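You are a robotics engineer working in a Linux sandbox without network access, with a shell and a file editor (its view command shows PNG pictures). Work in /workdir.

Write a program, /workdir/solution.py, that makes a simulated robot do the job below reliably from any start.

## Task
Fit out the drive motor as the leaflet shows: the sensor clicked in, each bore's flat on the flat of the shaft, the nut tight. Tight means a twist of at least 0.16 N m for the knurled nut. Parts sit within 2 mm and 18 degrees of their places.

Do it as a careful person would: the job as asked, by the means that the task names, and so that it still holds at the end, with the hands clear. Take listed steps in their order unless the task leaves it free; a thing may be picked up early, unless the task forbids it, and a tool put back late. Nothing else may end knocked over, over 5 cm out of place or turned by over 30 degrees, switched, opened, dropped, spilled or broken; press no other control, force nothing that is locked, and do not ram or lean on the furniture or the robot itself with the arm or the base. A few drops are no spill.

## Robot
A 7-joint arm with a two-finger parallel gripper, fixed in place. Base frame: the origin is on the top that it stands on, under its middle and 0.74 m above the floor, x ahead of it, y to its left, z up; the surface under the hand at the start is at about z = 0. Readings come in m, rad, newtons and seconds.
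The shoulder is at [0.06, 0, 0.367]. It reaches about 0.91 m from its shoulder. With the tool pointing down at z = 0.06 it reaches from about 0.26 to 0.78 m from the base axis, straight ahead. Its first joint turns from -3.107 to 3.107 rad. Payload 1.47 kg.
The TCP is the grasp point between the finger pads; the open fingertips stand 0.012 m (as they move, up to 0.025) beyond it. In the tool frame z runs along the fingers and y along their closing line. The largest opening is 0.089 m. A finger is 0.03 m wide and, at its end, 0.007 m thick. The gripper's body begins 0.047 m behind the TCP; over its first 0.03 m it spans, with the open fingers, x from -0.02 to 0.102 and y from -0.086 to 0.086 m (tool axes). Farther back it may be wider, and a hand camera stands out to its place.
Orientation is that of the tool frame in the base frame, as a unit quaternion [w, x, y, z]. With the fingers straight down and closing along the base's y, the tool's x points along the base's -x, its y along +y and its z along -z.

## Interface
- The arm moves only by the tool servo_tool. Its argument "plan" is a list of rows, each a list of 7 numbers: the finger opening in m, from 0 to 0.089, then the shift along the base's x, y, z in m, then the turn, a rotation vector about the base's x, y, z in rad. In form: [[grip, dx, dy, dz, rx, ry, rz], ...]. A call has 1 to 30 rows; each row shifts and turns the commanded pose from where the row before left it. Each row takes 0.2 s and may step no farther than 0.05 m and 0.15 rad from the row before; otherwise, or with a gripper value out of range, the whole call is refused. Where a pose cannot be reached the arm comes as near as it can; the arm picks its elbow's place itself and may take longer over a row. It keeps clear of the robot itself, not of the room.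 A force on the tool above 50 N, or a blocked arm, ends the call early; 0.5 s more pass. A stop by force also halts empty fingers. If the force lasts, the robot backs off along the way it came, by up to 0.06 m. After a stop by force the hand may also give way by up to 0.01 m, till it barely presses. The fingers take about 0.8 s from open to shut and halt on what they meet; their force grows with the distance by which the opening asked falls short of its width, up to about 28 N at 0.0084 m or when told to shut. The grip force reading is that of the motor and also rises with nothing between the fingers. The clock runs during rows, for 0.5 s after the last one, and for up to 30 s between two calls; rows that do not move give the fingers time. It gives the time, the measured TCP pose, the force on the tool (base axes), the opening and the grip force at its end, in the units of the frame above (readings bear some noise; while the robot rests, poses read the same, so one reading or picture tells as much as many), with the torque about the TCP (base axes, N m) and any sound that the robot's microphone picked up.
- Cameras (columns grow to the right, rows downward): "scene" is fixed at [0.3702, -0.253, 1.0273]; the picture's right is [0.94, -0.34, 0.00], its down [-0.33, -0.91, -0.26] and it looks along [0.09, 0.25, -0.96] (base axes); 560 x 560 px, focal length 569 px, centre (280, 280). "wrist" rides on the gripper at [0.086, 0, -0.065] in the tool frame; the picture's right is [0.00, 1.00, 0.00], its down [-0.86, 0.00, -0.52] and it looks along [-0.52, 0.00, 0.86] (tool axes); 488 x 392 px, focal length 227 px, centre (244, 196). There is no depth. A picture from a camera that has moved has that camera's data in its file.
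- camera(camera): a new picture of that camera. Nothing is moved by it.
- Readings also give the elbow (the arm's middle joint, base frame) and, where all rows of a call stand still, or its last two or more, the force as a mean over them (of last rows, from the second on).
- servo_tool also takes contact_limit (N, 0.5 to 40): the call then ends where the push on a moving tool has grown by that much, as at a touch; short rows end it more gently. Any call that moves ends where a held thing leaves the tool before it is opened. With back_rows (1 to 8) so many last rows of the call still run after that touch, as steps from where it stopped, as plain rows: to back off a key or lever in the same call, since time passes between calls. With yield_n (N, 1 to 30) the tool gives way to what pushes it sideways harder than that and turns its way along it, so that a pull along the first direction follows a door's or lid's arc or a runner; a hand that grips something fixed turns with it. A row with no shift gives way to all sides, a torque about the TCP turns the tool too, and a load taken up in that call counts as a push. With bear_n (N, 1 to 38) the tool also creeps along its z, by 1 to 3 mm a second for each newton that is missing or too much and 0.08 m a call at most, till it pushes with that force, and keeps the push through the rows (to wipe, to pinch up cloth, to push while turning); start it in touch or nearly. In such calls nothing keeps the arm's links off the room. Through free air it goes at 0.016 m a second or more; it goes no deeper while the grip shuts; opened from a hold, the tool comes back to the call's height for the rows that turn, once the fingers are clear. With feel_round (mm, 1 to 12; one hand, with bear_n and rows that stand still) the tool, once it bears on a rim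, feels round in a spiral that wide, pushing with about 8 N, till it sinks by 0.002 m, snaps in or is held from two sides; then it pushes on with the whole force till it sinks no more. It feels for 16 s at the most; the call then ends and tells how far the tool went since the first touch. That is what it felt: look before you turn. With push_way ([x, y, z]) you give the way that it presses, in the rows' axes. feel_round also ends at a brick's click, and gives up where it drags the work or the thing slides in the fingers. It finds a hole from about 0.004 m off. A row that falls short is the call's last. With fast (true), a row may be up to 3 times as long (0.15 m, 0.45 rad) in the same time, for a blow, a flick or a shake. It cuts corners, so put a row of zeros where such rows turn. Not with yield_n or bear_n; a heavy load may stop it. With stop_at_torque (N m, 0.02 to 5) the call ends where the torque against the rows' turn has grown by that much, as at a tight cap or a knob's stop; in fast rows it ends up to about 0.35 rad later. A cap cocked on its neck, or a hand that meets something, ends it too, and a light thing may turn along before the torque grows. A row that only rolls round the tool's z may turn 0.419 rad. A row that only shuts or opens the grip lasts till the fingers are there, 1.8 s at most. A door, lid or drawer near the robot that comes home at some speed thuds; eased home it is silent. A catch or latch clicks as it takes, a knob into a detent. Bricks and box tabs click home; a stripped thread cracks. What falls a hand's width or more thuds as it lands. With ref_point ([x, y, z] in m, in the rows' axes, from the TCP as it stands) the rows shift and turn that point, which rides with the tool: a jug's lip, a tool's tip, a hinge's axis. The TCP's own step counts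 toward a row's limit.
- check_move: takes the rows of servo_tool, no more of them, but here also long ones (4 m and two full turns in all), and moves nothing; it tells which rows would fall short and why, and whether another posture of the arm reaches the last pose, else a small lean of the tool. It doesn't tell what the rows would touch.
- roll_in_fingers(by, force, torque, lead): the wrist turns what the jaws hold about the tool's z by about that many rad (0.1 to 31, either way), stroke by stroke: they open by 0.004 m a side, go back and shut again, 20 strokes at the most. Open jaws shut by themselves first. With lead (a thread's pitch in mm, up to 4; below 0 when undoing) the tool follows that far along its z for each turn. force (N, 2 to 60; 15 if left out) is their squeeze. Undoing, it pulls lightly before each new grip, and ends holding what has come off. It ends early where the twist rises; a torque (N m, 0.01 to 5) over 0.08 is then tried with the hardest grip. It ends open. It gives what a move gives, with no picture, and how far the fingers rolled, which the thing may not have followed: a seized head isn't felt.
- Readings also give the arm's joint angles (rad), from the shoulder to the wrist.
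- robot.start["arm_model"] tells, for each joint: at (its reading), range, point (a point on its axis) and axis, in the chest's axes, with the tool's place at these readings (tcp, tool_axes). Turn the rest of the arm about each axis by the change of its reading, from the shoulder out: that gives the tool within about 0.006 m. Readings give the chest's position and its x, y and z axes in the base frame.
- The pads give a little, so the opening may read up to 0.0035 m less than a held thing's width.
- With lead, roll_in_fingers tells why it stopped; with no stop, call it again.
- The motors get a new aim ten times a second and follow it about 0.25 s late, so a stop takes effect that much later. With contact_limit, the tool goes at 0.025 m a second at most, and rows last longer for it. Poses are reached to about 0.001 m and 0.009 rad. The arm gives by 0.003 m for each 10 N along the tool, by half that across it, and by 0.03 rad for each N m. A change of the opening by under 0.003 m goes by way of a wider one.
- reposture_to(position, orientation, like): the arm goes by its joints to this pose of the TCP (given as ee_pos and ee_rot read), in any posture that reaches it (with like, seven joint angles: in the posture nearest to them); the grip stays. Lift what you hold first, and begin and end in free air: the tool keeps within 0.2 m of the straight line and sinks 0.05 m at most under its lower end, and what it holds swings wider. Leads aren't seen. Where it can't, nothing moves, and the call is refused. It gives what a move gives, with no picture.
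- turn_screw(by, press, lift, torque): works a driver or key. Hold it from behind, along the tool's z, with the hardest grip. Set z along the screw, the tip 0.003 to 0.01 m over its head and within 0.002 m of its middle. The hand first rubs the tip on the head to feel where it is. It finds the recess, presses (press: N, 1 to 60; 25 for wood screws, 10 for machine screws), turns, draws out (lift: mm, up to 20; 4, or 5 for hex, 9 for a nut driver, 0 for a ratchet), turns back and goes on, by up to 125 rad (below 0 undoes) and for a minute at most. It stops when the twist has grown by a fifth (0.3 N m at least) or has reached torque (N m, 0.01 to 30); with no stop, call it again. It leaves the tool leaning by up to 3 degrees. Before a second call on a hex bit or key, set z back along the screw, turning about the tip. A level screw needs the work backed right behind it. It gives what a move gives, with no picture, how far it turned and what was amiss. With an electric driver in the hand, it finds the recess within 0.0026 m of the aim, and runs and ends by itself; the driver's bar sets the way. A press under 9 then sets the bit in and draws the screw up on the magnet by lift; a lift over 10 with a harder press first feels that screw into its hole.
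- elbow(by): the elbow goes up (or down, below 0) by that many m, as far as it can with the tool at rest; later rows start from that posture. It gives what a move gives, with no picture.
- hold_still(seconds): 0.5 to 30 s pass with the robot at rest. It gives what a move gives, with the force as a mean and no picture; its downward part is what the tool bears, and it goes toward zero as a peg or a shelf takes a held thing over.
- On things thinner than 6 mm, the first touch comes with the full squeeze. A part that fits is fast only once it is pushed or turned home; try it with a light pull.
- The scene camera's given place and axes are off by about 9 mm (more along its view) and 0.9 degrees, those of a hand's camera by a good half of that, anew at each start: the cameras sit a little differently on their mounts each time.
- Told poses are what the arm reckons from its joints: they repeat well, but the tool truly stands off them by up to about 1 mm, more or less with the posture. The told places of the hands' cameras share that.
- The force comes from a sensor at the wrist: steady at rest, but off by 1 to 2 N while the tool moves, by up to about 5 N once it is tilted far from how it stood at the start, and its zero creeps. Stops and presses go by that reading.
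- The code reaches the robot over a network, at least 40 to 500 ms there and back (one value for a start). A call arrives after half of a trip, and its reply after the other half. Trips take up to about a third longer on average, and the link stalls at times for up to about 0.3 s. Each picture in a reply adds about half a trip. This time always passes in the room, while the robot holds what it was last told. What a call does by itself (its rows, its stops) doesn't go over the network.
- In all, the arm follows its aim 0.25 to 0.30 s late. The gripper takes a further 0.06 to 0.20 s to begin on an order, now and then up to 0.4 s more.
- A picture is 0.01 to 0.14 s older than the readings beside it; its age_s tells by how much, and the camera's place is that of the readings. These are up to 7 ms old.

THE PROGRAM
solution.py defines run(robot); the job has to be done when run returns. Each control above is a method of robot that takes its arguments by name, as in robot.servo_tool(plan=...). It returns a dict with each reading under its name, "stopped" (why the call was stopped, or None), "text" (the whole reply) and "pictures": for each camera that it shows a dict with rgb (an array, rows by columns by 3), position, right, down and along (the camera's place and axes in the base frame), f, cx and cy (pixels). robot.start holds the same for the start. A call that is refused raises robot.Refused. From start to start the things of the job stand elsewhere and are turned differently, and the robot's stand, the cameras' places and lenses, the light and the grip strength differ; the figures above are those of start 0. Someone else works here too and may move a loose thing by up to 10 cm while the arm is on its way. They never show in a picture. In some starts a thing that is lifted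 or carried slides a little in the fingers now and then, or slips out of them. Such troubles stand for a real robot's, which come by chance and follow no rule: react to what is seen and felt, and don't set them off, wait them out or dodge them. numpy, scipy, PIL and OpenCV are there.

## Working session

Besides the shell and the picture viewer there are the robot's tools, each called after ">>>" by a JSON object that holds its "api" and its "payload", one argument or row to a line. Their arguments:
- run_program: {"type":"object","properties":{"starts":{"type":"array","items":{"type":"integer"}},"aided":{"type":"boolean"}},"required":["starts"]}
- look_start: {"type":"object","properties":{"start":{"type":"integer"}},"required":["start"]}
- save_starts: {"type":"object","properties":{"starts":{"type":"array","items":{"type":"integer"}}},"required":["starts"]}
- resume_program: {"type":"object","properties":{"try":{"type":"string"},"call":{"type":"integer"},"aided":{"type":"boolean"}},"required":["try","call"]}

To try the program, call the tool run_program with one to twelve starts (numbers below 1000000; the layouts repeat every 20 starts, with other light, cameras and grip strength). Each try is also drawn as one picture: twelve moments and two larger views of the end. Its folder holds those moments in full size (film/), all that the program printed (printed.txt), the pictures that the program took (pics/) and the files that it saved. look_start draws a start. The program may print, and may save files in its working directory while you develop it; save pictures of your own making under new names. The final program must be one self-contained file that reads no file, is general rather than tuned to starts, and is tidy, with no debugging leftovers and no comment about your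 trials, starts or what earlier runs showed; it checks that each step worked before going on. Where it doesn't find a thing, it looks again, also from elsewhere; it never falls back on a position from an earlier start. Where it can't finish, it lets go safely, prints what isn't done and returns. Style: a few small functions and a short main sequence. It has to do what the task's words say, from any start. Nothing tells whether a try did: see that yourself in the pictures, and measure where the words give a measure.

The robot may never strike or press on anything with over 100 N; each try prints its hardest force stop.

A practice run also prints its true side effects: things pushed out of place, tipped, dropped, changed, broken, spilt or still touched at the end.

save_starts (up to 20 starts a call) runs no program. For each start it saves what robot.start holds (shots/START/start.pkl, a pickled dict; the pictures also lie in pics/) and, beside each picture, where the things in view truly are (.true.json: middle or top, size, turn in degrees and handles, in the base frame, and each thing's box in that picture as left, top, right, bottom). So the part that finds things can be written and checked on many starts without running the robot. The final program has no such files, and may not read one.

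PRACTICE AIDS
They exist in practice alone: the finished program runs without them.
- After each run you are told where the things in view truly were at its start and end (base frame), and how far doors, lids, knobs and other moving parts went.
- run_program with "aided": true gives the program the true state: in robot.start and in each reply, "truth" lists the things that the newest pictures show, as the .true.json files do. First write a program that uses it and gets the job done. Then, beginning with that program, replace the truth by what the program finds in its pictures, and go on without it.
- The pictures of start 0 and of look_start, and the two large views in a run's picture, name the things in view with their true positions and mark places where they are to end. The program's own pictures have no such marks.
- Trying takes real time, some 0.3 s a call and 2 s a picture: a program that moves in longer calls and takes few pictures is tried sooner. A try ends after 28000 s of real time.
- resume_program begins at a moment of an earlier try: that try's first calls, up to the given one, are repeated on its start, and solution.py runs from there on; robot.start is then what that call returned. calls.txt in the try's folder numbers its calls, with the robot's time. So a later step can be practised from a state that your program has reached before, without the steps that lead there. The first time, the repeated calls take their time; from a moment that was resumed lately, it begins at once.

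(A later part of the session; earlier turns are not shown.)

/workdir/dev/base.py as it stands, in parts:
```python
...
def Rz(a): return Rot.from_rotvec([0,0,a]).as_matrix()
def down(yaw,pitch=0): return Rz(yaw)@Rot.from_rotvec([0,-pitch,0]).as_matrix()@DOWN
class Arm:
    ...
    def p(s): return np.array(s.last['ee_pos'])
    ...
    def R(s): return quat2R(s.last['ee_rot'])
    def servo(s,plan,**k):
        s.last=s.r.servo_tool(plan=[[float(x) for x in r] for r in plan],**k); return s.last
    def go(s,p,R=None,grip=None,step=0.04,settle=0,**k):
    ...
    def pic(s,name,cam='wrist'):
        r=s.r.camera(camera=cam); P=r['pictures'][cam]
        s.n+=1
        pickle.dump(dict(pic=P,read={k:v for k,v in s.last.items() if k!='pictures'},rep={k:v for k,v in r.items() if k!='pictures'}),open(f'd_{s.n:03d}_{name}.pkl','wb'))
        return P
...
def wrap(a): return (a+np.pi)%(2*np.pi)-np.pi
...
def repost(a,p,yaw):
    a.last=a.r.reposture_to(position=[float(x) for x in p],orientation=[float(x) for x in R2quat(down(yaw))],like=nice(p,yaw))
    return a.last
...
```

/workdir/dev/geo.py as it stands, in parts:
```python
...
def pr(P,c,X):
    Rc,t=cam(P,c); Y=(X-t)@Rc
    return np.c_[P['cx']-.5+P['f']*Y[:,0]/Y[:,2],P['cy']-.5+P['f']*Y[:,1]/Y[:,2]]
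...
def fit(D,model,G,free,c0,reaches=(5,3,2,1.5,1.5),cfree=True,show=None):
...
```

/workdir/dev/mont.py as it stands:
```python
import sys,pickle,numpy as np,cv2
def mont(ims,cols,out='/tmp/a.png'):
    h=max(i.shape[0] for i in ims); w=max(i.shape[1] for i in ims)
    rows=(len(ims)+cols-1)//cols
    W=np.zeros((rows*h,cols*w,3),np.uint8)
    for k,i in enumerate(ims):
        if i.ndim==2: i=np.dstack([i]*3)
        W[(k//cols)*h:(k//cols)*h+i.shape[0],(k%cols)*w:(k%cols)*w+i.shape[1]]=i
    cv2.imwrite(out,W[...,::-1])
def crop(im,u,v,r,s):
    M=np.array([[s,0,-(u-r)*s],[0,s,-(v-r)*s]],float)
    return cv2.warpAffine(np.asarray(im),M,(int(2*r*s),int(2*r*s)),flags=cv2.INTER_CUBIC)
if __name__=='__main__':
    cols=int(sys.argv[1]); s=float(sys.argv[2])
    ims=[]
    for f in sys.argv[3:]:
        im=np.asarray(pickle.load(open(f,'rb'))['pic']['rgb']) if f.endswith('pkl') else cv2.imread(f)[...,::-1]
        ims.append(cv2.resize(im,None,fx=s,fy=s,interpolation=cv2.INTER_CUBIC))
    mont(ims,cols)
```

View /tmp/a.png

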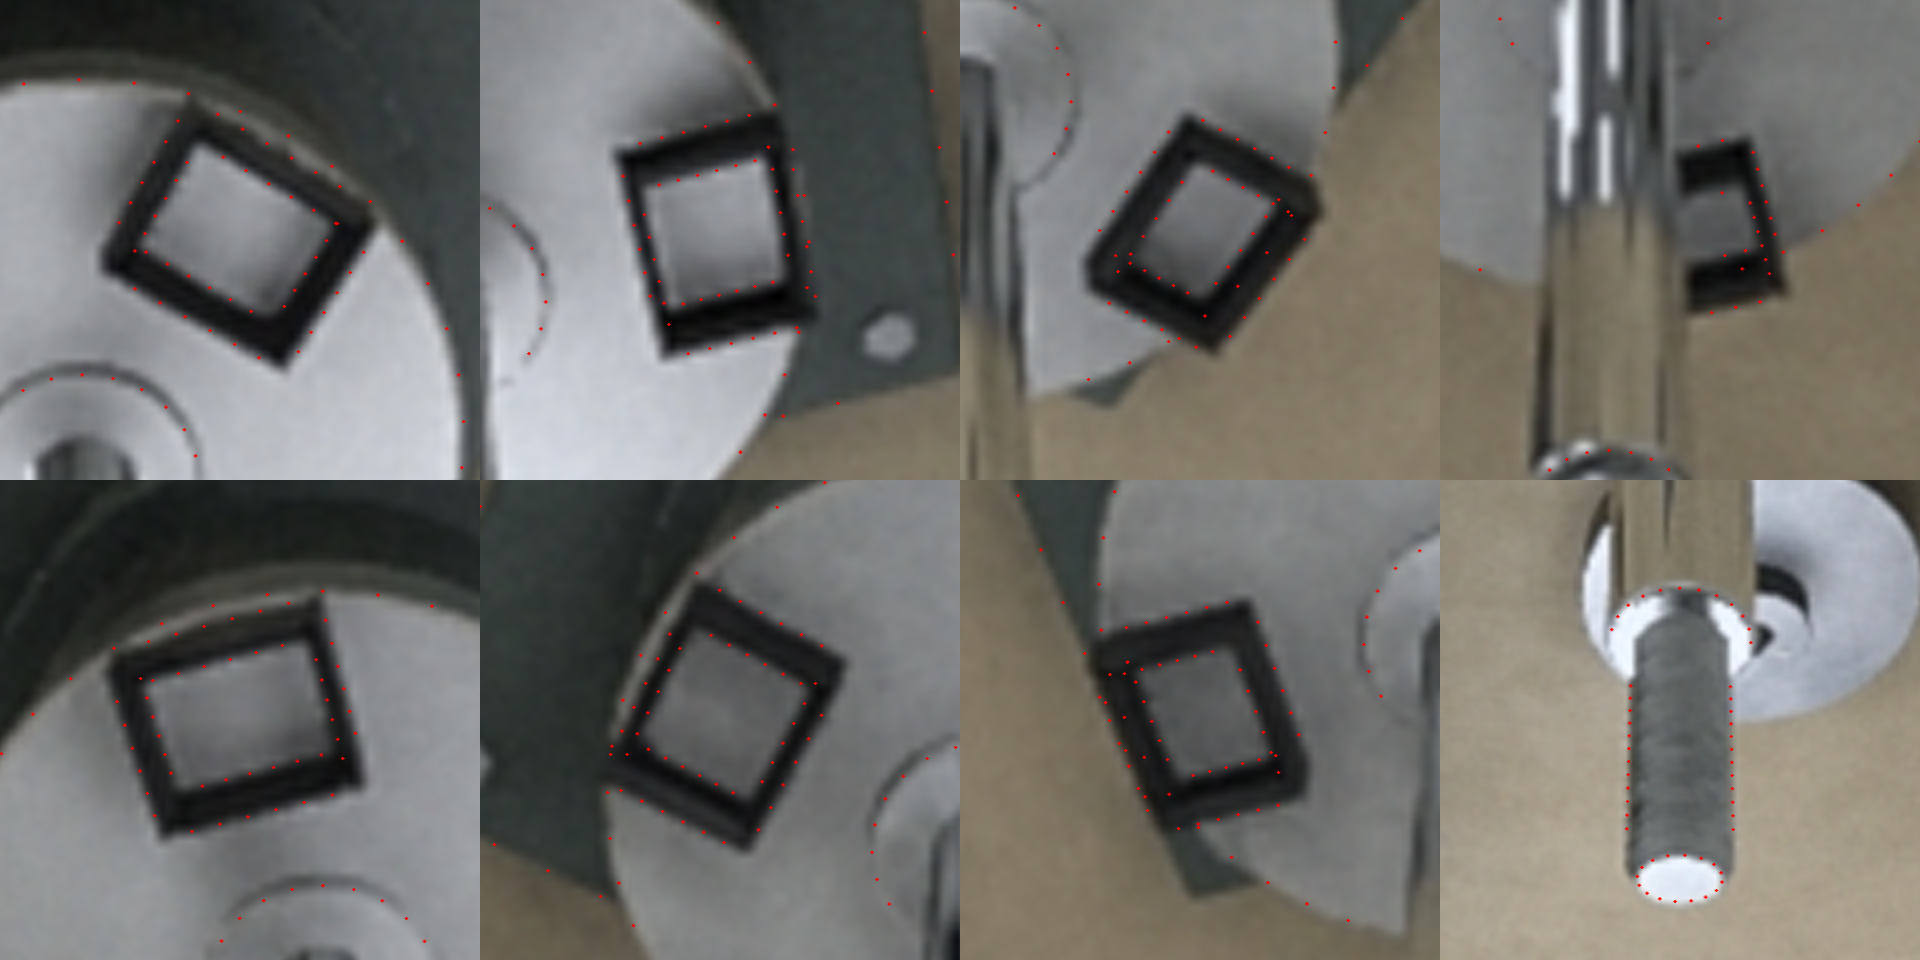

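```bash
cd /workdir; cat dev/base.py > solution.py; cat >> solution.py <<'EOF'
def run(robot):
    a=Arm(robot)
    m=np.array([0.42435,-0.09961,0.30])
    az=np.arctan2(m[1],m[0]-0.06); R=down(az+np.pi)
    r=repost(a,m,az+np.pi)
    s=np.array([0.55,-0.17,0])
    a.go(s+[0,0,0.3],R); a.go(s+[0,0,0.04],R)
    def touch(p,z0,z1,g,name):
        a.go([p[0],p[1],z0],R,grip=g,settle=5)
        r=a.go([p[0],p[1],z1],R,step=0.002,contact_limit=3)
        print(name,g,r['grip_width'],r['ee_pos'],r['contact_force'],r['ft_torque'],r['stopped'],r['clock'])
        r2=robot.hold_still(seconds=0.5); print('   ',r2['ee_pos'],r2['contact_force'])
        a.last=r2
        if g==0.03: print(r['text'])
        a.go([p[0],p[1],z0],R)
    for g in (0.089,0.06,0.045,0.03,0.02,0.012,0.0):
        touch(s,0.032,0.005,g,'table')
        a.pic('fingers')
    a.go(s+[0,0,0.3],R); a.go(m,R)
    touch(m,0.23,0.2,0.0,'stud')
    touch(m+[0.001,0,0],0.23,0.2,0.0,'stud')
    a.go(m,R)
EOF
```

```text
(no output)
```

>>> {"api": "run_program", "payload": {
  "starts": [15],
  "aided": true
}}

```text
start 15: the program ran to its end; ended at 83 s after 49 calls; force stops 0; side effects: none; picture: runs/005_start15/film.png
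truly, at the start (base frame, m): shaft spacer middle [0.365, 0.154, 0.005], turned -141.0 degrees; magnet disc middle [0.494, -0.357, 0.007], turned 146.0 degrees; cooling fan middle [0.684, -0.177, 0.01], turned -114.0 degrees; iron flywheel middle [0.3, -0.189, 0.012], turned -1.0 degrees; belt pulley middle [0.315, 0.008, 0.01], turned 169.0 degrees; thrust washer middle [0.544, -0.29, 0.014], turned -45.0 degrees; speed sensor middle [0.436, 0.069, 0.012], turned -110.0 degrees; knurled nut middle [0.505, 0.001, 0.007], turned 118.0 degrees; motor leaflet middle [0.656, 0.143, 0.133], turned -44.0 degrees
truly, at the end (base frame, m): shaft spacer middle [0.365, 0.154, 0.005], turned -141.0 degrees; magnet disc middle [0.494, -0.357, 0.007], turned 146.0 degrees; cooling fan middle [0.684, -0.177, 0.01], turned -114.0 degrees; iron flywheel middle [0.3, -0.189, 0.012], turned -1.0 degrees; belt pulley middle [0.315, 0.008, 0.01], turned 169.0 degrees; thrust washer middle [0.544, -0.29, 0.014], turned -45.0 degrees; speed sensor middle [0.436, 0.069, 0.012], turned -110.0 degrees; knurled nut middle [0.505, 0.001, 0.007], turned 118.0 degrees; motor leaflet middle [0.656, 0.143, 0.133], turned -44.0 degrees
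069, 0.5529]
joints allow a turn about the tool's z of: [3.84, -3.665]
chest position: [0.0001, 0.0002, 0.367]
chest axes: [[1.0, 0.0, 0.0], [0.0, 1.0, 0.0], [0.0, 0.0, 1.0]]
stopped in row 6: the force on the tool changed by as much as was asked; the commanded pose now lies on the row's line, as far along as the tool got
stopped stopped in row 6: the force on the tool changed by as much as was asked; the commanded pose now lies on the row's line, as far along as the tool got
table 0.02 0.0201 [0.5498, -0.1704, 0.0252] [-0.1, -0.1, 0.4] [0.02, 0.02, 0.0] stopped in row 6: the force on the tool changed by as much as was asked; the commanded pose now lies on the row's line, as far along as the tool got 43.8
    [0.5499, -0.1704, 0.0252] [-0.2, -0.2, 0.1]
stopped stopped in row 5: the force on the tool changed by as much as was asked; the commanded pose now lies on the row's line, as far along as the tool got
table 0.012 0.0121 [0.5493, -0.1703, 0.025] [0.2, 0.0, 0.2] [-0.02, -0.01, 0.0] stopped in row 5: the force on the tool changed by as much as was asked; the commanded pose now lies on the row's line, as far along as the tool got 51.0
    [0.5492, -0.1703, 0.025] [0.2, -0.1, 0.0]
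stopped stopped in row 6: the force on the tool changed by as much as was asked; the commanded pose now lies on the row's line, as far along as the tool got
table 0.0 0.0 [0.5502, -0.1696, 0.0243] [-0.3, -0.1, 0.4] [0.02, -0.02, 0.0] stopped in row 6: the force on the tool changed by as much as was asked; the commanded pose now lies on the row's line, as far along as the tool got 59.0
    [0.5502, -0.1696, 0.0243] [-0.3, 0.1, 0.5]
stopped stopped in row 9: the force on the tool changed by as much as was asked; the commanded pose now lies on the row's line, as far along as the tool got
stud 0.0 0.0 [0.4248, -0.1001, 0.2181] [-0.2, 0.1, 0.3] [-0.01, 0.02, 0.0] stopped in row 9: the force on the tool changed by as much as was asked; the commanded pose now lies on the row's line, as far along as the tool got 71.5
    [0.4249, -0.1001, 0.2181] [-0.1, 0.2, 0.3]
stopped stopped in row 9: the force on the tool changed by as much as was asked; the commanded pose now lies on the row's line, as far along as the tool got
stud 0.0 0.0 [0.4262, -0.0997, 0.2184] [-0.2, 0.4, 0.5] [-0.03, 0.04, 0.0] stopped in row 9: the force on the tool changed by as much as was asked; the commanded pose now lies on the row's line, as far along as the tool got 78.8
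    [0.4262, -0.0997, 0.2184] [0.1, 0.2, 0.1]
```

```bash
cd /workdir; grep -v '^stopped' runs/005_start15/printed.txt | cut -c1-110; python3 dev/mont.py 4 1 runs/005_start15/d_*
```

```text
table 0.089 0.0887 [0.5506, -0.171, 0.0121] [-0.5, 0.1, 0.4] [-0.01, -0.03, -0.01] stopped in row 12: the forc
    [0.5498, -0.1706, 0.0122] [0.0, 0.1, 0.0]
table 0.06 0.0601 [0.5496, -0.1702, 0.0209] [-0.2, 0.0, 0.6] [0.02, 0.01, 0.0] stopped in row 8: the force on 
    [0.5496, -0.1702, 0.0209] [-0.1, 0.0, 0.5]
table 0.045 0.045 [0.5503, -0.1696, 0.0235] [-0.1, -0.1, 0.2] [0.03, 0.01, 0.01] stopped in row 6: the force o
    [0.5505, -0.1697, 0.0235] [0.0, 0.1, -0.1]
table 0.03 0.0301 [0.5504, -0.1697, 0.0249] [0.3, 0.1, 0.5] [-0.03, -0.01, 0.0] stopped in row 6: the force on
    [0.5504, -0.1697, 0.0249] [0.0, 0.1, 0.3]
clock: 36.6
ee_pos: [0.5504, -0.1697, 0.0249]
ee_rot: [0.0, 0.991, -0.136, -0.001]
contact_force: [0.3, 0.1, 0.5]
ft_torque: [-0.03, -0.01, 0.0]
grip_width: 0.0301
finger_force: 0.0
joint angles: [-0.291, 0.721, -0.038, 2.0, 0.059, 0.424, -0.103]
elbow: [0.282, -0.069, 0.5529]
joints allow a turn about the tool's z of: [3.84, -3.665]
chest position: [0.0001, 0.0002, 0.367]
chest axes: [[1.0, 0.0, 0.0], [0.0, 1.0, 0.0], [0.0, 0.0, 1.0]]
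table 0.02 0.0201 [0.5498, -0.1704, 0.0252] [-0.1, -0.1, 0.4] [0.02, 0.02, 0.0] stopped in row 6: the force on
    [0.5499, -0.1704, 0.0252] [-0.2, -0.2, 0.1]
table 0.012 0.0121 [0.5493, -0.1703, 0.025] [0.2, 0.0, 0.2] [-0.02, -0.01, 0.0] stopped in row 5: the force on
    [0.5492, -0.1703, 0.025] [0.2, -0.1, 0.0]
table 0.0 0.0 [0.5502, -0.1696, 0.0243] [-0.3, -0.1, 0.4] [0.02, -0.02, 0.0] stopped in row 6: the force on th
    [0.5502, -0.1696, 0.0243] [-0.3, 0.1, 0.5]
stud 0.0 0.0 [0.4248, -0.1001, 0.2181] [-0.2, 0.1, 0.3] [-0.01, 0.02, 0.0] stopped in row 9: the force on the 
    [0.4249, -0.1001, 0.2181] [-0.1, 0.2, 0.3]
stud 0.0 0.0 [0.4262, -0.0997, 0.2184] [-0.2, 0.4, 0.5] [-0.03, 0.04, 0.0] stopped in row 9: the force on the 
    [0.4262, -0.0997, 0.2184] [0.1, 0.2, 0.1]
```

View /tmp/a.png

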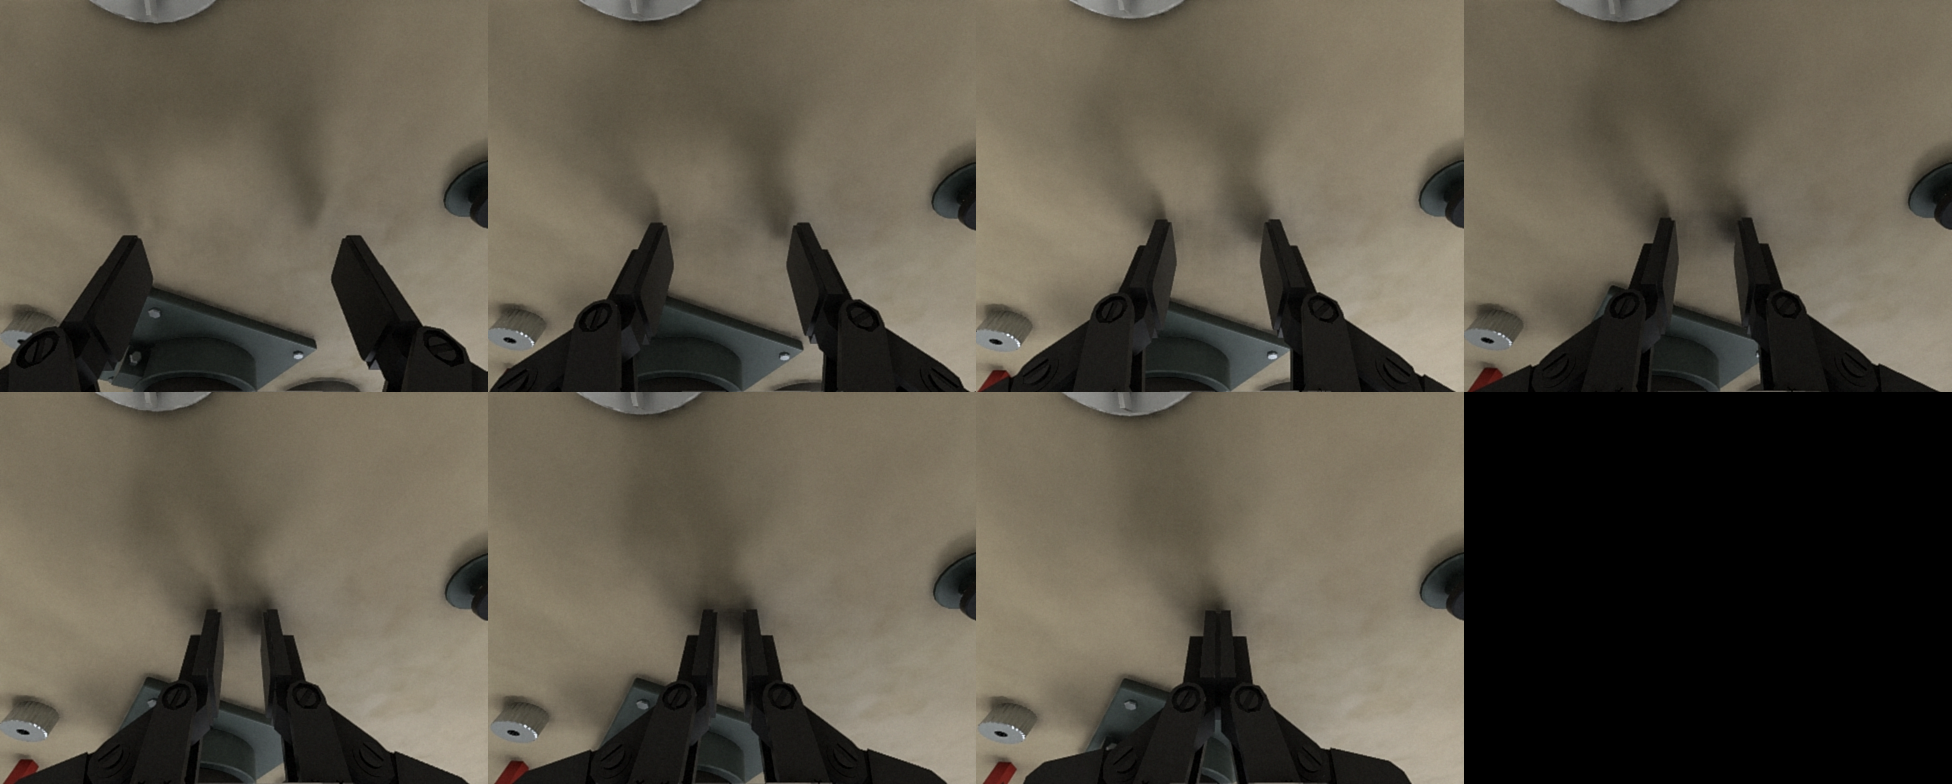

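```bash
cd /workdir; cat > /tmp/g3.py <<'EOF'
import sys; sys.path.insert(0,'dev')
from geo import *
import json
G,c=pickle.load(open('/tmp/G2.pkl','rb'))
T={t['name'].split()[1]:t for t in json.load(open('shots/15/pics/000_scene.true.json'))['things']}
ims=[]
for f in sorted(glob.glob('runs/003_start15/d_01*')):
    n=f.split('_')[-1][:-4]; P=pickle.load(open(f,'rb'))['pic']; t=T[n]
    z=t['foot_top_z'][1]; R=Rz(np.radians(t['yaw']))
    s=np.linspace(-0.024,0.024,480); X=np.stack([*np.meshgrid(s,-s),np.zeros((480,480))],-1).reshape(-1,3)@R.T+[*t['centre'][:2],z]
    uv=pr(P,c,X).reshape(480,480,2).astype(np.float32)
    im=cv2.remap(np.asarray(P['rgb']),uv[...,0],uv[...,1],cv2.INTER_CUBIC)
    for k in range(-4,5):
        cv2.line(im,(240+k*50,236),(240+k*50,244),(255,0,255),1); cv2.line(im,(236,240+k*50),(244,240+k*50),(255,0,255),1)
    ims.append(im)
mont(ims,4)
EOF
python3 /tmp/g3.py
```

```text
(no output)
```

View /tmp/a.png

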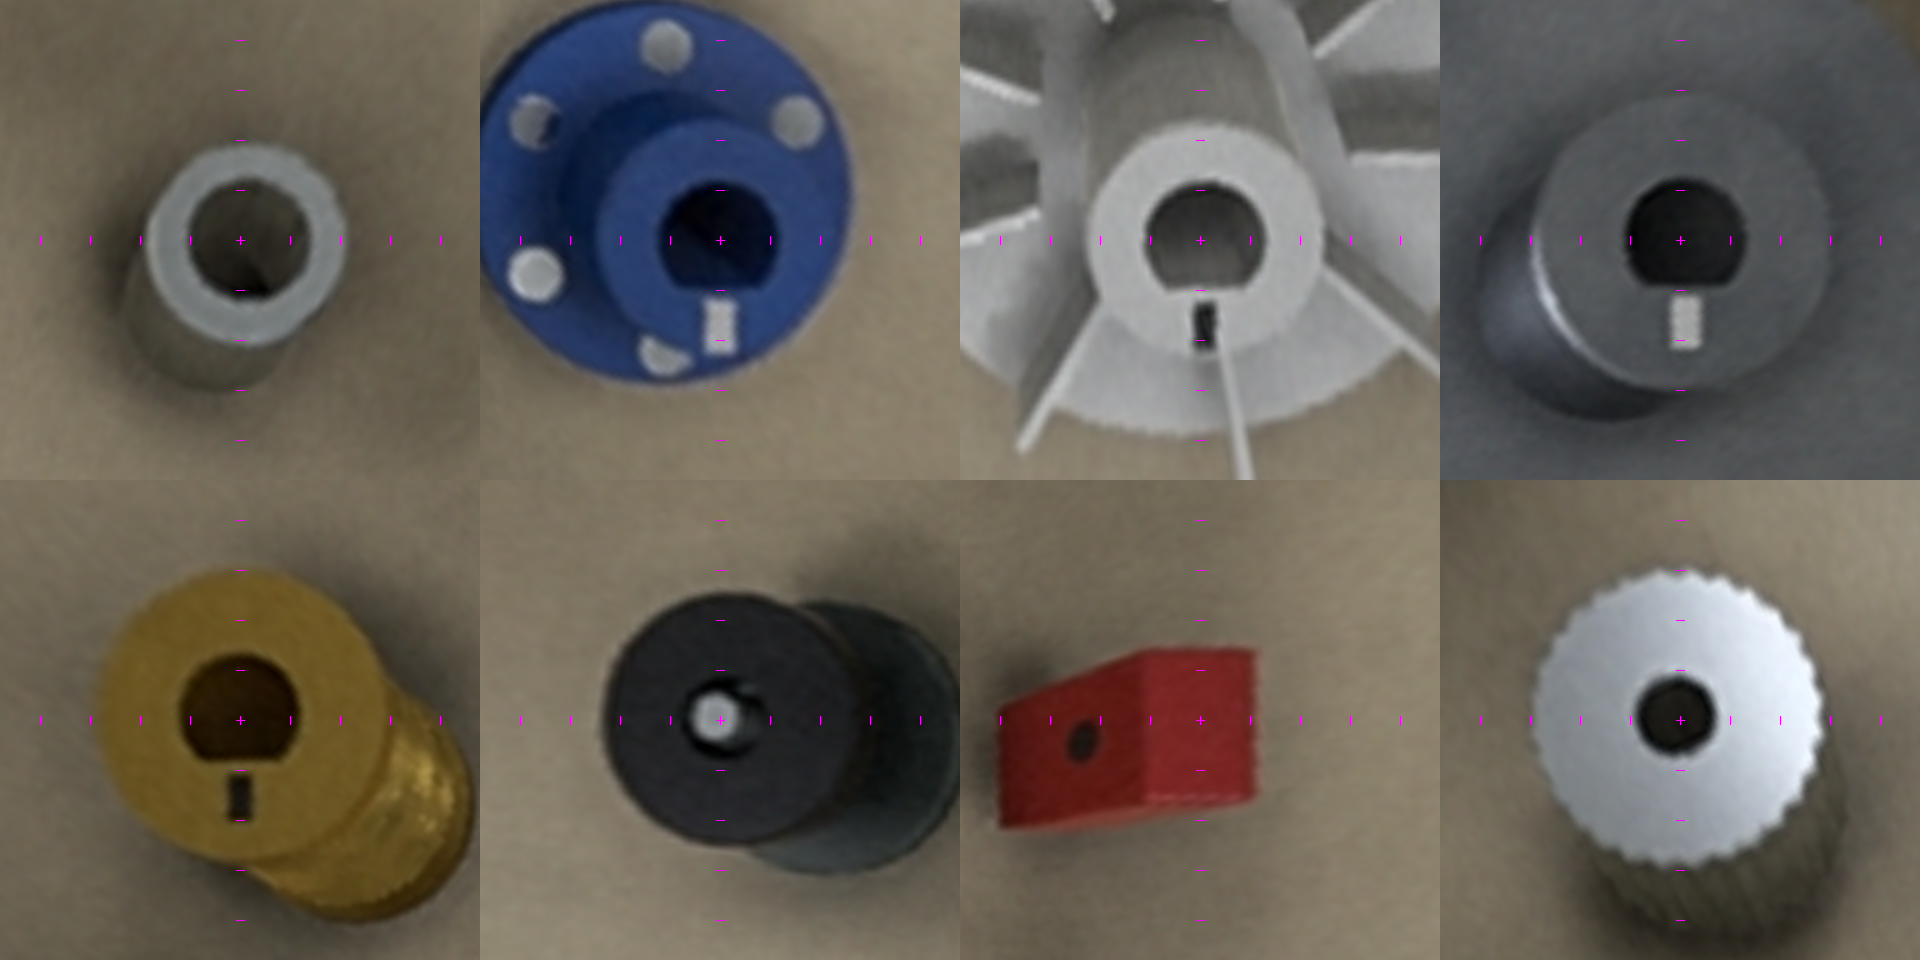

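```bash
cd /workdir; cat dev/base.py > solution.py; cat >> solution.py <<'EOF'
def run(robot):
    a=Arm(robot)
    m=np.array([0.42435,-0.09961,0.24])
    az=np.arctan2(m[1],m[0]-0.06); R=down(az+np.pi)
    r=repost(a,m,az+np.pi); print(r['ee_pos'],r['joint angles'])
    Z=[0.089,0,0,0,0,0,0]
    for k in range(3):
        r=a.servo([Z]*2); print('still',r['ee_pos'],r['joint angles'],r['clock'])
    for d in [(0.0002,0,0)]*6+[(0,0.0002,0)]*6+[(0,-0.0002,0)]*6+[(0,0,-0.0002)]*4:
        r=a.servo([[0.089,*d,0,0,0],Z]); P=a.pic('t'); print(d,r['ee_pos'],P['position'],r['joint angles'])
    for d in [(0.02,0,0),(-0.02,0,0),(0,0.02,0),(0,-0.02,0),(0,0,0.02),(0,0,-0.02)]:
        r=a.servo([[0.089,*d,0,0,0],Z,Z]);  P=a.pic('u'); print(d,r['ee_pos'],P['position'],r['joint angles'])
EOF
```

```text
(no output)
```

>>> {"api": "run_program", "payload": {
  "starts": [15],
  "aided": true
}}

```text
start 15: the program ran to its end; ended at 64 s after 60 calls; force stops 0; side effects: none; picture: runs/006_start15/film.png
truly, at the start (base frame, m): shaft spacer middle [0.365, 0.154, 0.005], turned -141.0 degrees; magnet disc middle [0.494, -0.357, 0.007], turned 146.0 degrees; cooling fan middle [0.684, -0.177, 0.01], turned -114.0 degrees; iron flywheel middle [0.3, -0.189, 0.012], turned -1.0 degrees; belt pulley middle [0.315, 0.008, 0.01], turned 169.0 degrees; thrust washer middle [0.544, -0.29, 0.014], turned -45.0 degrees; speed sensor middle [0.436, 0.069, 0.012], turned -110.0 degrees; knurled nut middle [0.505, 0.001, 0.007], turned 118.0 degrees; motor leaflet middle [0.656, 0.143, 0.133], turned -44.0 degrees
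truly, at the end (base frame, m): shaft spacer middle [0.365, 0.154, 0.005], turned -141.0 degrees; magnet disc middle [0.494, -0.357, 0.007], turned 146.0 degrees; cooling fan middle [0.684, -0.177, 0.01], turned -114.0 degrees; iron flywheel middle [0.3, -0.189, 0.012], turned -1.0 degrees; belt pulley middle [0.315, 0.008, 0.01], turned 169.0 degrees; thrust washer middle [0.544, -0.29, 0.014], turned -45.0 degrees; speed sensor middle [0.436, 0.069, 0.012], turned -110.0 degrees; knurled nut middle [0.505, 0.001, 0.007], turned 118.0 degrees; motor leaflet middle [0.656, 0.143, 0.133], turned -44.0 degrees
2, 0) [0.4258, -0.0988, 0.2399] [ 0.5086 -0.1227  0.3048] [-0.253, -0.178, -0.01, 2.503, -0.005, 0.817, 0.01]
(0, 0.0002, 0) [0.4257, -0.0988, 0.2399] [ 0.5086 -0.1227  0.3048] [-0.253, -0.178, -0.01, 2.503, -0.005, 0.817, 0.01]
(0, 0.0002, 0) [0.4257, -0.0988, 0.2399] [ 0.5086 -0.1227  0.3048] [-0.253, -0.178, -0.01, 2.503, -0.005, 0.817, 0.01]
(0, 0.0002, 0) [0.4257, -0.0989, 0.2399] [ 0.5086 -0.1227  0.3048] [-0.253, -0.178, -0.01, 2.503, -0.005, 0.817, 0.01]
(0, 0.0002, 0) [0.4257, -0.0988, 0.2399] [ 0.5086 -0.1227  0.3048] [-0.253, -0.178, -0.01, 2.503, -0.005, 0.817, 0.01]
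(0, -0.0002, 0) [0.4257, -0.0988, 0.2399] [ 0.5086 -0.1227  0.3048] [-0.253, -0.178, -0.01, 2.503, -0.005, 0.817, 0.01]
(0, -0.0002, 0) [0.4257, -0.0988, 0.2399] [ 0.5086 -0.1227  0.3048] [-0.253, -0.178, -0.01, 2.503, -0.005, 0.817, 0.01]
(0, -0.0002, 0) [0.4257, -0.0988, 0.2399] [ 0.5086 -0.1227  0.3048] [-0.253, -0.178, -0.01, 2.503, -0.005, 0.817, 0.01]
(0, -0.0002, 0) [0.4257, -0.0988, 0.2399] [ 0.5086 -0.1227  0.3048] [-0.253, -0.178, -0.01, 2.503, -0.005, 0.817, 0.01]
(0, -0.0002, 0) [0.4257, -0.0988, 0.2399] [ 0.5086 -0.1227  0.3048] [-0.253, -0.178, -0.01, 2.503, -0.005, 0.817, 0.01]
(0, -0.0002, 0) [0.4257, -0.0988, 0.2399] [ 0.5086 -0.1227  0.3048] [-0.253, -0.178, -0.01, 2.503, -0.005, 0.817, 0.01]
(0, 0, -0.0002) [0.4257, -0.0988, 0.2399] [ 0.5086 -0.1227  0.3048] [-0.253, -0.178, -0.01, 2.503, -0.005, 0.817, 0.01]
(0, 0, -0.0002) [0.4257, -0.0988, 0.2399] [ 0.5086 -0.1227  0.3048] [-0.253, -0.178, -0.01, 2.503, -0.005, 0.817, 0.01]
(0, 0, -0.0002) [0.4251, -0.0999, 0.2389] [ 0.5078 -0.1236  0.3041] [-0.255, -0.176, -0.012, 2.505, -0.005, 0.813, 0.007]
(0, 0, -0.0002) [0.4252, -0.0998, 0.2389] [ 0.5078 -0.1236  0.3041] [-0.255, -0.176, -0.012, 2.505, -0.005, 0.813, 0.007]
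(0.02, 0, 0) [0.4454, -0.0994, 0.2387] [ 0.528  -0.1232  0.3035] [-0.248, -0.112, -0.005, 2.438, -0.003, 0.815, 0.019]
(-0.02, 0, 0) [0.4255, -0.0992, 0.2386] [ 0.5083 -0.1231  0.3035] [-0.251, -0.176, -0.012, 2.505, -0.005, 0.812, 0.009]
(0, 0.02, 0) [0.4254, -0.0804, 0.2388] [ 0.5083 -0.1042  0.3036] [-0.23, -0.19, 0.016, 2.519, 0.002, 0.812, 0.052]
(0, -0.02, 0) [0.4255, -0.0997, 0.2393] [ 0.5083 -0.1233  0.3043] [-0.251, -0.176, -0.014, 2.503, -0.005, 0.815, 0.009]
(0, 0, 0.02) [0.4252, -0.0995, 0.2593] [ 0.5077 -0.1235  0.3239] [-0.25, -0.215, -0.014, 2.477, -0.007, 0.88, 0.009]
(0, 0, -0.02) [0.4256, -0.0994, 0.2391] [ 0.5084 -0.1233  0.3043] [-0.25, -0.176, -0.016, 2.503, -0.007, 0.813, 0.009]
```

```bash
cd /workdir; cat > /tmp/g4.py <<'EOF'
import sys; sys.path.insert(0,'dev')
from geo import *
G,c=pickle.load(open('/tmp/G2.pkl','rb'))
import io,contextlib
for f in sorted(glob.glob('runs/006_start15/d_*')):
    d=pickle.load(open(f,'rb')); P=d['pic']
    with contextlib.redirect_stdout(io.StringIO()):
        g,_,_=fit([P],motor,G,['x','y'],c,reaches=(2,1.5),cfree=False)
    print(d['read']['ee_pos'],P['position'],round(g['x']*1000,2),round(g['y']*1000,2))
EOF
head -8 runs/006_start15/printed.txt; python3 /tmp/g4.py
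```

```text
[0.4242, -0.0995, 0.2401] [-0.255, -0.182, -0.01, 2.506, -0.005, 0.817, 0.009]
still [0.4241, -0.0991, 0.2401] [-0.253, -0.182, -0.012, 2.506, -0.005, 0.817, 0.009] 5.1
still [0.4241, -0.0992, 0.2401] [-0.253, -0.182, -0.012, 2.506, -0.005, 0.817, 0.009] 6.5
still [0.4241, -0.0992, 0.2401] [-0.253, -0.182, -0.012, 2.506, -0.005, 0.817, 0.009] 7.8
(0.0002, 0, 0) [0.4241, -0.0991, 0.24] [ 0.5071 -0.1232  0.3048] [-0.253, -0.182, -0.012, 2.506, -0.005, 0.817, 0.009]
(0.0002, 0, 0) [0.4241, -0.0992, 0.24] [ 0.5071 -0.1232  0.3048] [-0.253, -0.182, -0.012, 2.506, -0.005, 0.817, 0.009]
(0.0002, 0, 0) [0.4252, -0.0999, 0.2403] [ 0.5081 -0.1235  0.3047] [-0.255, -0.178, -0.012, 2.503, -0.005, 0.817, 0.007]
(0.0002, 0, 0) [0.4252, -0.0998, 0.2403] [ 0.5081 -0.1235  0.3048] [-0.255, -0.178, -0.012, 2.503, -0.005, 0.817, 0.007]
[0.4241, -0.0991, 0.24] [ 0.5071 -0.1232  0.3048] 424.42 -99.77
[0.4241, -0.0992, 0.24] [ 0.5071 -0.1232  0.3048] 424.41 -99.79
[0.4252, -0.0999, 0.2403] [ 0.5081 -0.1235  0.3047] 424.48 -99.59
[0.4252, -0.0998, 0.2403] [ 0.5081 -0.1235  0.3048] 424.46 -99.57
[0.4252, -0.0998, 0.2403] [ 0.5081 -0.1235  0.3047] 424.5 -99.61
[0.4252, -0.0998, 0.2403] [ 0.5081 -0.1235  0.3047] 424.51 -99.62
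[0.4252, -0.0998, 0.2403] [ 0.5081 -0.1235  0.3047] 424.52 -99.61
[0.4258, -0.0988, 0.2399] [ 0.5086 -0.1227  0.3048] 424.56 -99.59
[0.4257, -0.0988, 0.2399] [ 0.5086 -0.1227  0.3048] 424.55 -99.58
[0.4257, -0.0988, 0.2399] [ 0.5086 -0.1227  0.3048] 424.58 -99.54
[0.4257, -0.0989, 0.2399] [ 0.5086 -0.1227  0.3048] 424.57 -99.54
[0.4257, -0.0988, 0.2399] [ 0.5086 -0.1227  0.3048] 424.56 -99.56
[0.4257, -0.0988, 0.2399] [ 0.5086 -0.1227  0.3048] 424.55 -99.57
[0.4257, -0.0988, 0.2399] [ 0.5086 -0.1227  0.3048] 424.55 -99.57
[0.4257, -0.0988, 0.2399] [ 0.5086 -0.1227  0.3048] 424.58 -99.56
[0.4257, -0.0988, 0.2399] [ 0.5086 -0.1227  0.3048] 424.55 -99.57
[0.4257, -0.0988, 0.2399] [ 0.5086 -0.1227  0.3048] 424.56 -99.55
[0.4257, -0.0988, 0.2399] [ 0.5086 -0.1227  0.3048] 424.56 -99.56
[0.4257, -0.0988, 0.2399] [ 0.5086 -0.1227  0.3048] 424.57 -99.57
[0.4257, -0.0988, 0.2399] [ 0.5086 -0.1227  0.3048] 424.56 -99.58
[0.4251, -0.0999, 0.2389] [ 0.5078 -0.1236  0.3041] 424.07 -99.68
[0.4252, -0.0998, 0.2389] [ 0.5078 -0.1236  0.3041] 424.07 -99.71
[0.4454, -0.0994, 0.2387] [ 0.528  -0.1232  0.3035] 424.29 -99.6
[0.4255, -0.0992, 0.2386] [ 0.5083 -0.1231  0.3035] 424.33 -99.67
[0.4254, -0.0804, 0.2388] [ 0.5083 -0.1042  0.3036] 424.29 -99.69
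[0.4255, -0.0997, 0.2393] [ 0.5083 -0.1233  0.3043] 424.33 -99.63
[0.4252, -0.0995, 0.2593] [ 0.5077 -0.1235  0.3239] 424.18 -100.03
[0.4256, -0.0994, 0.2391] [ 0.5084 -0.1233  0.3043] 424.4 -99.56
```

```bash
cd /workdir; cat >> dev/base.py <<'EOF'
class Arm2(Arm):
    def __init__(s,robot):
        super().__init__(robot); s.cp=s.p; s.cR=s.R; s.grip=0.089
    def go(s,p=None,R=None,grip=None,step=0.04,settle=0,**k):
        if grip is not None: s.grip=grip
        R=s.cR if R is None else R; p=s.cp if p is None else np.array(p,float)
        d=p-s.cp; w=Rot.from_matrix(R@s.cR.T).as_rotvec()
        n=int(max(1,np.ceil(np.linalg.norm(d)/step),np.ceil(np.linalg.norm(w)/0.14)))
        rows=[[s.grip,*(d/n),*(w/n)]]*n+[[s.grip,0,0,0,0,0,0]]*settle
        while rows:
            r=s.servo(rows[:30],**k); rows=rows[30:]
            if r['stopped'] or 'out of reach' in r['text']: break
        if r['stopped'] or 'out of reach' in r['text'] or 'bear_n' in k or 'yield_n' in k:
            if 'contact_limit' in k and d@d>0 and 'yield_n' not in k: s.cp=s.cp+d*((s.p-s.cp)@d)/(d@d)
            else: s.cp=s.p
            if np.linalg.norm(w)>0.01: s.cR=s.R
        else: s.cp=p; s.cR=R
        return r
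    def jump(s,p,yaw):
        repost(s,p,yaw); s.cp=np.array(p,float); s.cR=down(yaw)
    def say(s,tag):
        r=s.last
        extra=[l for l in r['text'].split('\n') if not l.startswith(('clock','ee_','contact_f','ft_t','grip_w','finger_f','joint','elbow','chest'))]
        print(f"{tag}: t={r['clock']} p={r['ee_pos']} F={r['contact_force']} T={r['ft_torque']} w={r['grip_width']} ff={r['finger_force']}",*[e[:150] for e in extra])
EOF
cat dev/base.py > solution.py; cat >> solution.py <<'EOF'
TIP=0.025
SPEC={'speed sensor':(0.016,0.012,0.084),'shaft spacer':(0.02,0.002,0.087),'magnet disc':(0.024,0.0055,0.097),'cooling fan':(0.024,0.013,0.110),
'iron flywheel':(0.03,0.0155,0.130),'belt pulley':(0.028,0.004,0.154),'thrust washer':(0.026,-0.002,0.174),'knurled nut':(0.03,0.002,0.178)}
def run(robot):
    a=Arm2(robot)
    T={t['name']:t for t in robot.start['truth']}
    m=np.array([0.42435,-0.09961,0.0]); my=np.radians(-44.8); maz=np.arctan2(m[1],m[0]-0.06)
    U=np.array([0,0,1.])
    def truth(n):
        r=robot.camera(camera='wrist')
        for t in r['truth']:
            if t['name']==n: print('   truth',n,np.round(np.array(t['centre'])-m,4),t['yaw'],t['tilt'],t['foot_top_z'])
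    for n,(w,gz,seat) in SPEC.items():
        t=T[n]; c=np.array([*t['centre'][:2],t['foot_top_z'][0]]); py=np.radians(t['yaw'])
        az=np.arctan2(c[1],c[0]-0.06)
        if n=='speed sensor': y=py+np.pi; y2=my+np.pi
        else:
            away=np.arctan2(m[1]-c[1],m[0]-c[0])
            dy=my-py if n.split()[1] in('disc','fan','flywheel','pulley') else None
            best=None
            for y in np.arange(0,6.28,0.1):
                y2=y+dy if dy is not None else maz+np.pi
                cost=max(abs(wrap(y-az-np.pi)),abs(wrap(y2-maz-np.pi)))+10*(abs(wrap(y-away))>1.6)
                if best is None or cost<best[0]: best=(cost,y,y2)
            _,y,y2=best
        a.jump([c[0],c[1],0.28],y)
        a.go(c+U*(TIP+0.04),grip=w+0.014,settle=2); a.pic('above')
        a.go(c+U*(TIP+gz),step=0.01); a.go(grip=0.0,settle=2); a.say(n+' grip')
        a.go(c+U*(TIP+gz+0.02),step=0.01); a.go([c[0],c[1],0.28],settle=2); a.say('lifted')
        tgt=m+(Rz(my)@[0.031,0,0] if n=='speed sensor' else 0)
        a.jump(tgt+U*0.28,y2)
        h=TIP+gz
        if n=='speed sensor':
            a.go(tgt+U*(0.098+h),settle=2); a.pic('held'); truth(n)
            a.go(tgt+U*(0.08+h),step=0.002,contact_limit=6); a.say('down'); truth(n)
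            a.go(a.cp-U*0.008,step=0.001,contact_limit=25); a.say('push'); truth(n); a.pic('pushed')
        else:
            a.go(tgt+U*(0.198+h),settle=2); a.pic('held'); truth(n)
            a.go(tgt+U*max(0.149,seat+h-0.002),step=0.004,contact_limit=6); a.say('down'); truth(n); a.pic('down')
        if n=='knurled nut':
            r=robot.roll_in_fingers(by=20,lead=1.25,torque=0.25); a.last=r; print(r['text']); a.cp=a.p; a.cR=a.R; truth(n)
        a.go(grip=w+0.012,settle=3); a.say('open'); truth(n); a.pic('open')
        a.go(tgt+U*0.28)
    a.pic('end')
EOF
```

```text
(no output)
```

>>> {"api": "run_program", "payload": {
  "starts": [15],
  "aided": true
}}

```text
start 15: the program ran to its end; ended at 304 s after 149 calls; force stops 0; side effects: none; picture: runs/007_start15/film.png
truly, at the start (base frame, m): shaft spacer middle [0.365, 0.154, 0.005], turned -141.0 degrees; magnet disc middle [0.494, -0.357, 0.007], turned 146.0 degrees; cooling fan middle [0.684, -0.177, 0.01], turned -114.0 degrees; iron flywheel middle [0.3, -0.189, 0.012], turned -1.0 degrees; belt pulley middle [0.315, 0.008, 0.01], turned 169.0 degrees; thrust washer middle [0.544, -0.29, 0.014], turned -45.0 degrees; speed sensor middle [0.436, 0.069, 0.012], turned -110.0 degrees; knurled nut middle [0.505, 0.001, 0.007], turned 118.0 degrees; motor leaflet middle [0.656, 0.143, 0.133], turned -44.0 degrees
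truly, at the end (base frame, m): iron flywheel middle [0.424, -0.099, 0.143], turned -45.0 degrees; belt pulley middle [0.424, -0.099, 0.165], turned -44.0 degrees; thrust washer middle [0.424, -0.099, 0.177], turned -41.0 degrees; knurled nut middle [0.424, -0.099, 0.191], turned 127.0 degrees; motor leaflet middle [0.656, 0.143, 0.133], turned -44.0 degrees
0.0004  0.0006  0.165 ] -44.0 0 [0.155, 0.175]
open: t=186.6 p=[0.4242, -0.0993, 0.1839] F=[0.2, 0.1, -0.4] T=[-0.02, 0.04, 0.0] w=0.04 ff=0.0 mean force: [0.33, 0.11, -0.25]
   truth belt pulley [-0.0004  0.0006  0.165 ] -44.0 0 [0.155, 0.175]
thrust washer grip: t=199.6 p=[0.5435, -0.2896, 0.0352] F=[0.3, -0.1, 0.0] T=[0.02, 0.06, 0.0] w=0.0257 ff=27.4 mean force: [0.3, -0.11, -0.19]
lifted: t=203.4 p=[0.5435, -0.29, 0.2804] F=[0.0, -0.3, -0.1] T=[0.04, 0.01, -0.01] w=0.0257 ff=27.7 mean force: [-0.08, 0.14, 0.02]
   truth thrust washer [ 0.0006 -0.0004  0.2   ] -29.0 0 [0.198, 0.202]
down: t=210.0 p=[0.4237, -0.0993, 0.2159] F=[-0.1, 0.3, 0.4] T=[0.03, 0.05, 0.0] w=0.0257 ff=27.9 stopped in row 4: the force on the tool changed by as much as was asked; the commanded pose now lies on the row's line, as far along as the tool got
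   truth thrust washer [ 0.0006 -0.0004  0.195 ] -29.0 0 [0.193, 0.197]
open: t=213.2 p=[0.4237, -0.0993, 0.2159] F=[0.1, -0.2, -0.1] T=[0.02, 0.02, -0.01] w=0.0375 ff=0.1 mean force: [0.11, 0.03, -0.19]
   truth thrust washer [-0.0004  0.0006  0.177 ] -41.0 0 [0.175, 0.179]
knurled nut grip: t=224.5 p=[0.5054, 0.0009, 0.0278] F=[0.0, -0.1, -0.4] T=[-0.01, 0.01, 0.0] w=0.0295 ff=28.0 mean force: [0.18, -0.16, -0.26]
lifted: t=228.3 p=[0.5046, 0.001, 0.2802] F=[0.0, 0.2, -1.1] T=[-0.04, 0.0, -0.01] w=0.0295 ff=28.0 mean force: [-0.31, 0.01, -0.53]
   truth knurled nut [-0.0004 -0.0004  0.205 ] 106.0 0 [0.198, 0.212]
down: t=234.6 p=[0.4245, -0.0987, 0.215] F=[0.1, 0.5, 0.8] T=[0.01, 0.0, 0.01] w=0.0295 ff=28.0 stopped in row 5: the force on the tool changed by as much as was asked; the commanded pose now lies on the row's line, as far along as the tool got
   truth knurled nut [-0.0004  0.0006  0.194 ] 106.0 0 [0.187, 0.201]
clock: 298.7
ee_pos: [0.4247, -0.0984, 0.2122]
ee_rot: [0.003, -0.038, 0.999, -0.007]
contact_force: [0.1, -0.2, -0.3]
mean force: [0.01, 0.0, -0.44]
ft_torque: [0.03, 0.01, -0.01]
grip_width: 0.045
finger_force: 0.0
joint angles: [-0.368, -0.127, 0.11, 2.548, 0.003, 0.71, 2.803]
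elbow: [0.076, -0.0001, 0.6639]
chest position: [0.0001, 0.0002, 0.367]
chest axes: [[1.0, 0.0, 0.0], [0.0, 1.0, 0.0], [0.0, 0.0, 1.0]]
fingers rolled: 18.5
strokes: 7
   truth knurled nut [-0.0004  0.0006  0.191 ] 127.0 0 [0.184, 0.198]
open: t=301.2 p=[0.4247, -0.0984, 0.2122] F=[0.1, 0.1, -0.6] T=[-0.02, 0.02, 0.0] w=0.0415 ff=0.0 mean force: [-0.03, -0.05, -0.48]
   truth knurled nut [-0.0004  0.0006  0.191 ] 127.0 0 [0.184, 0.198]
```

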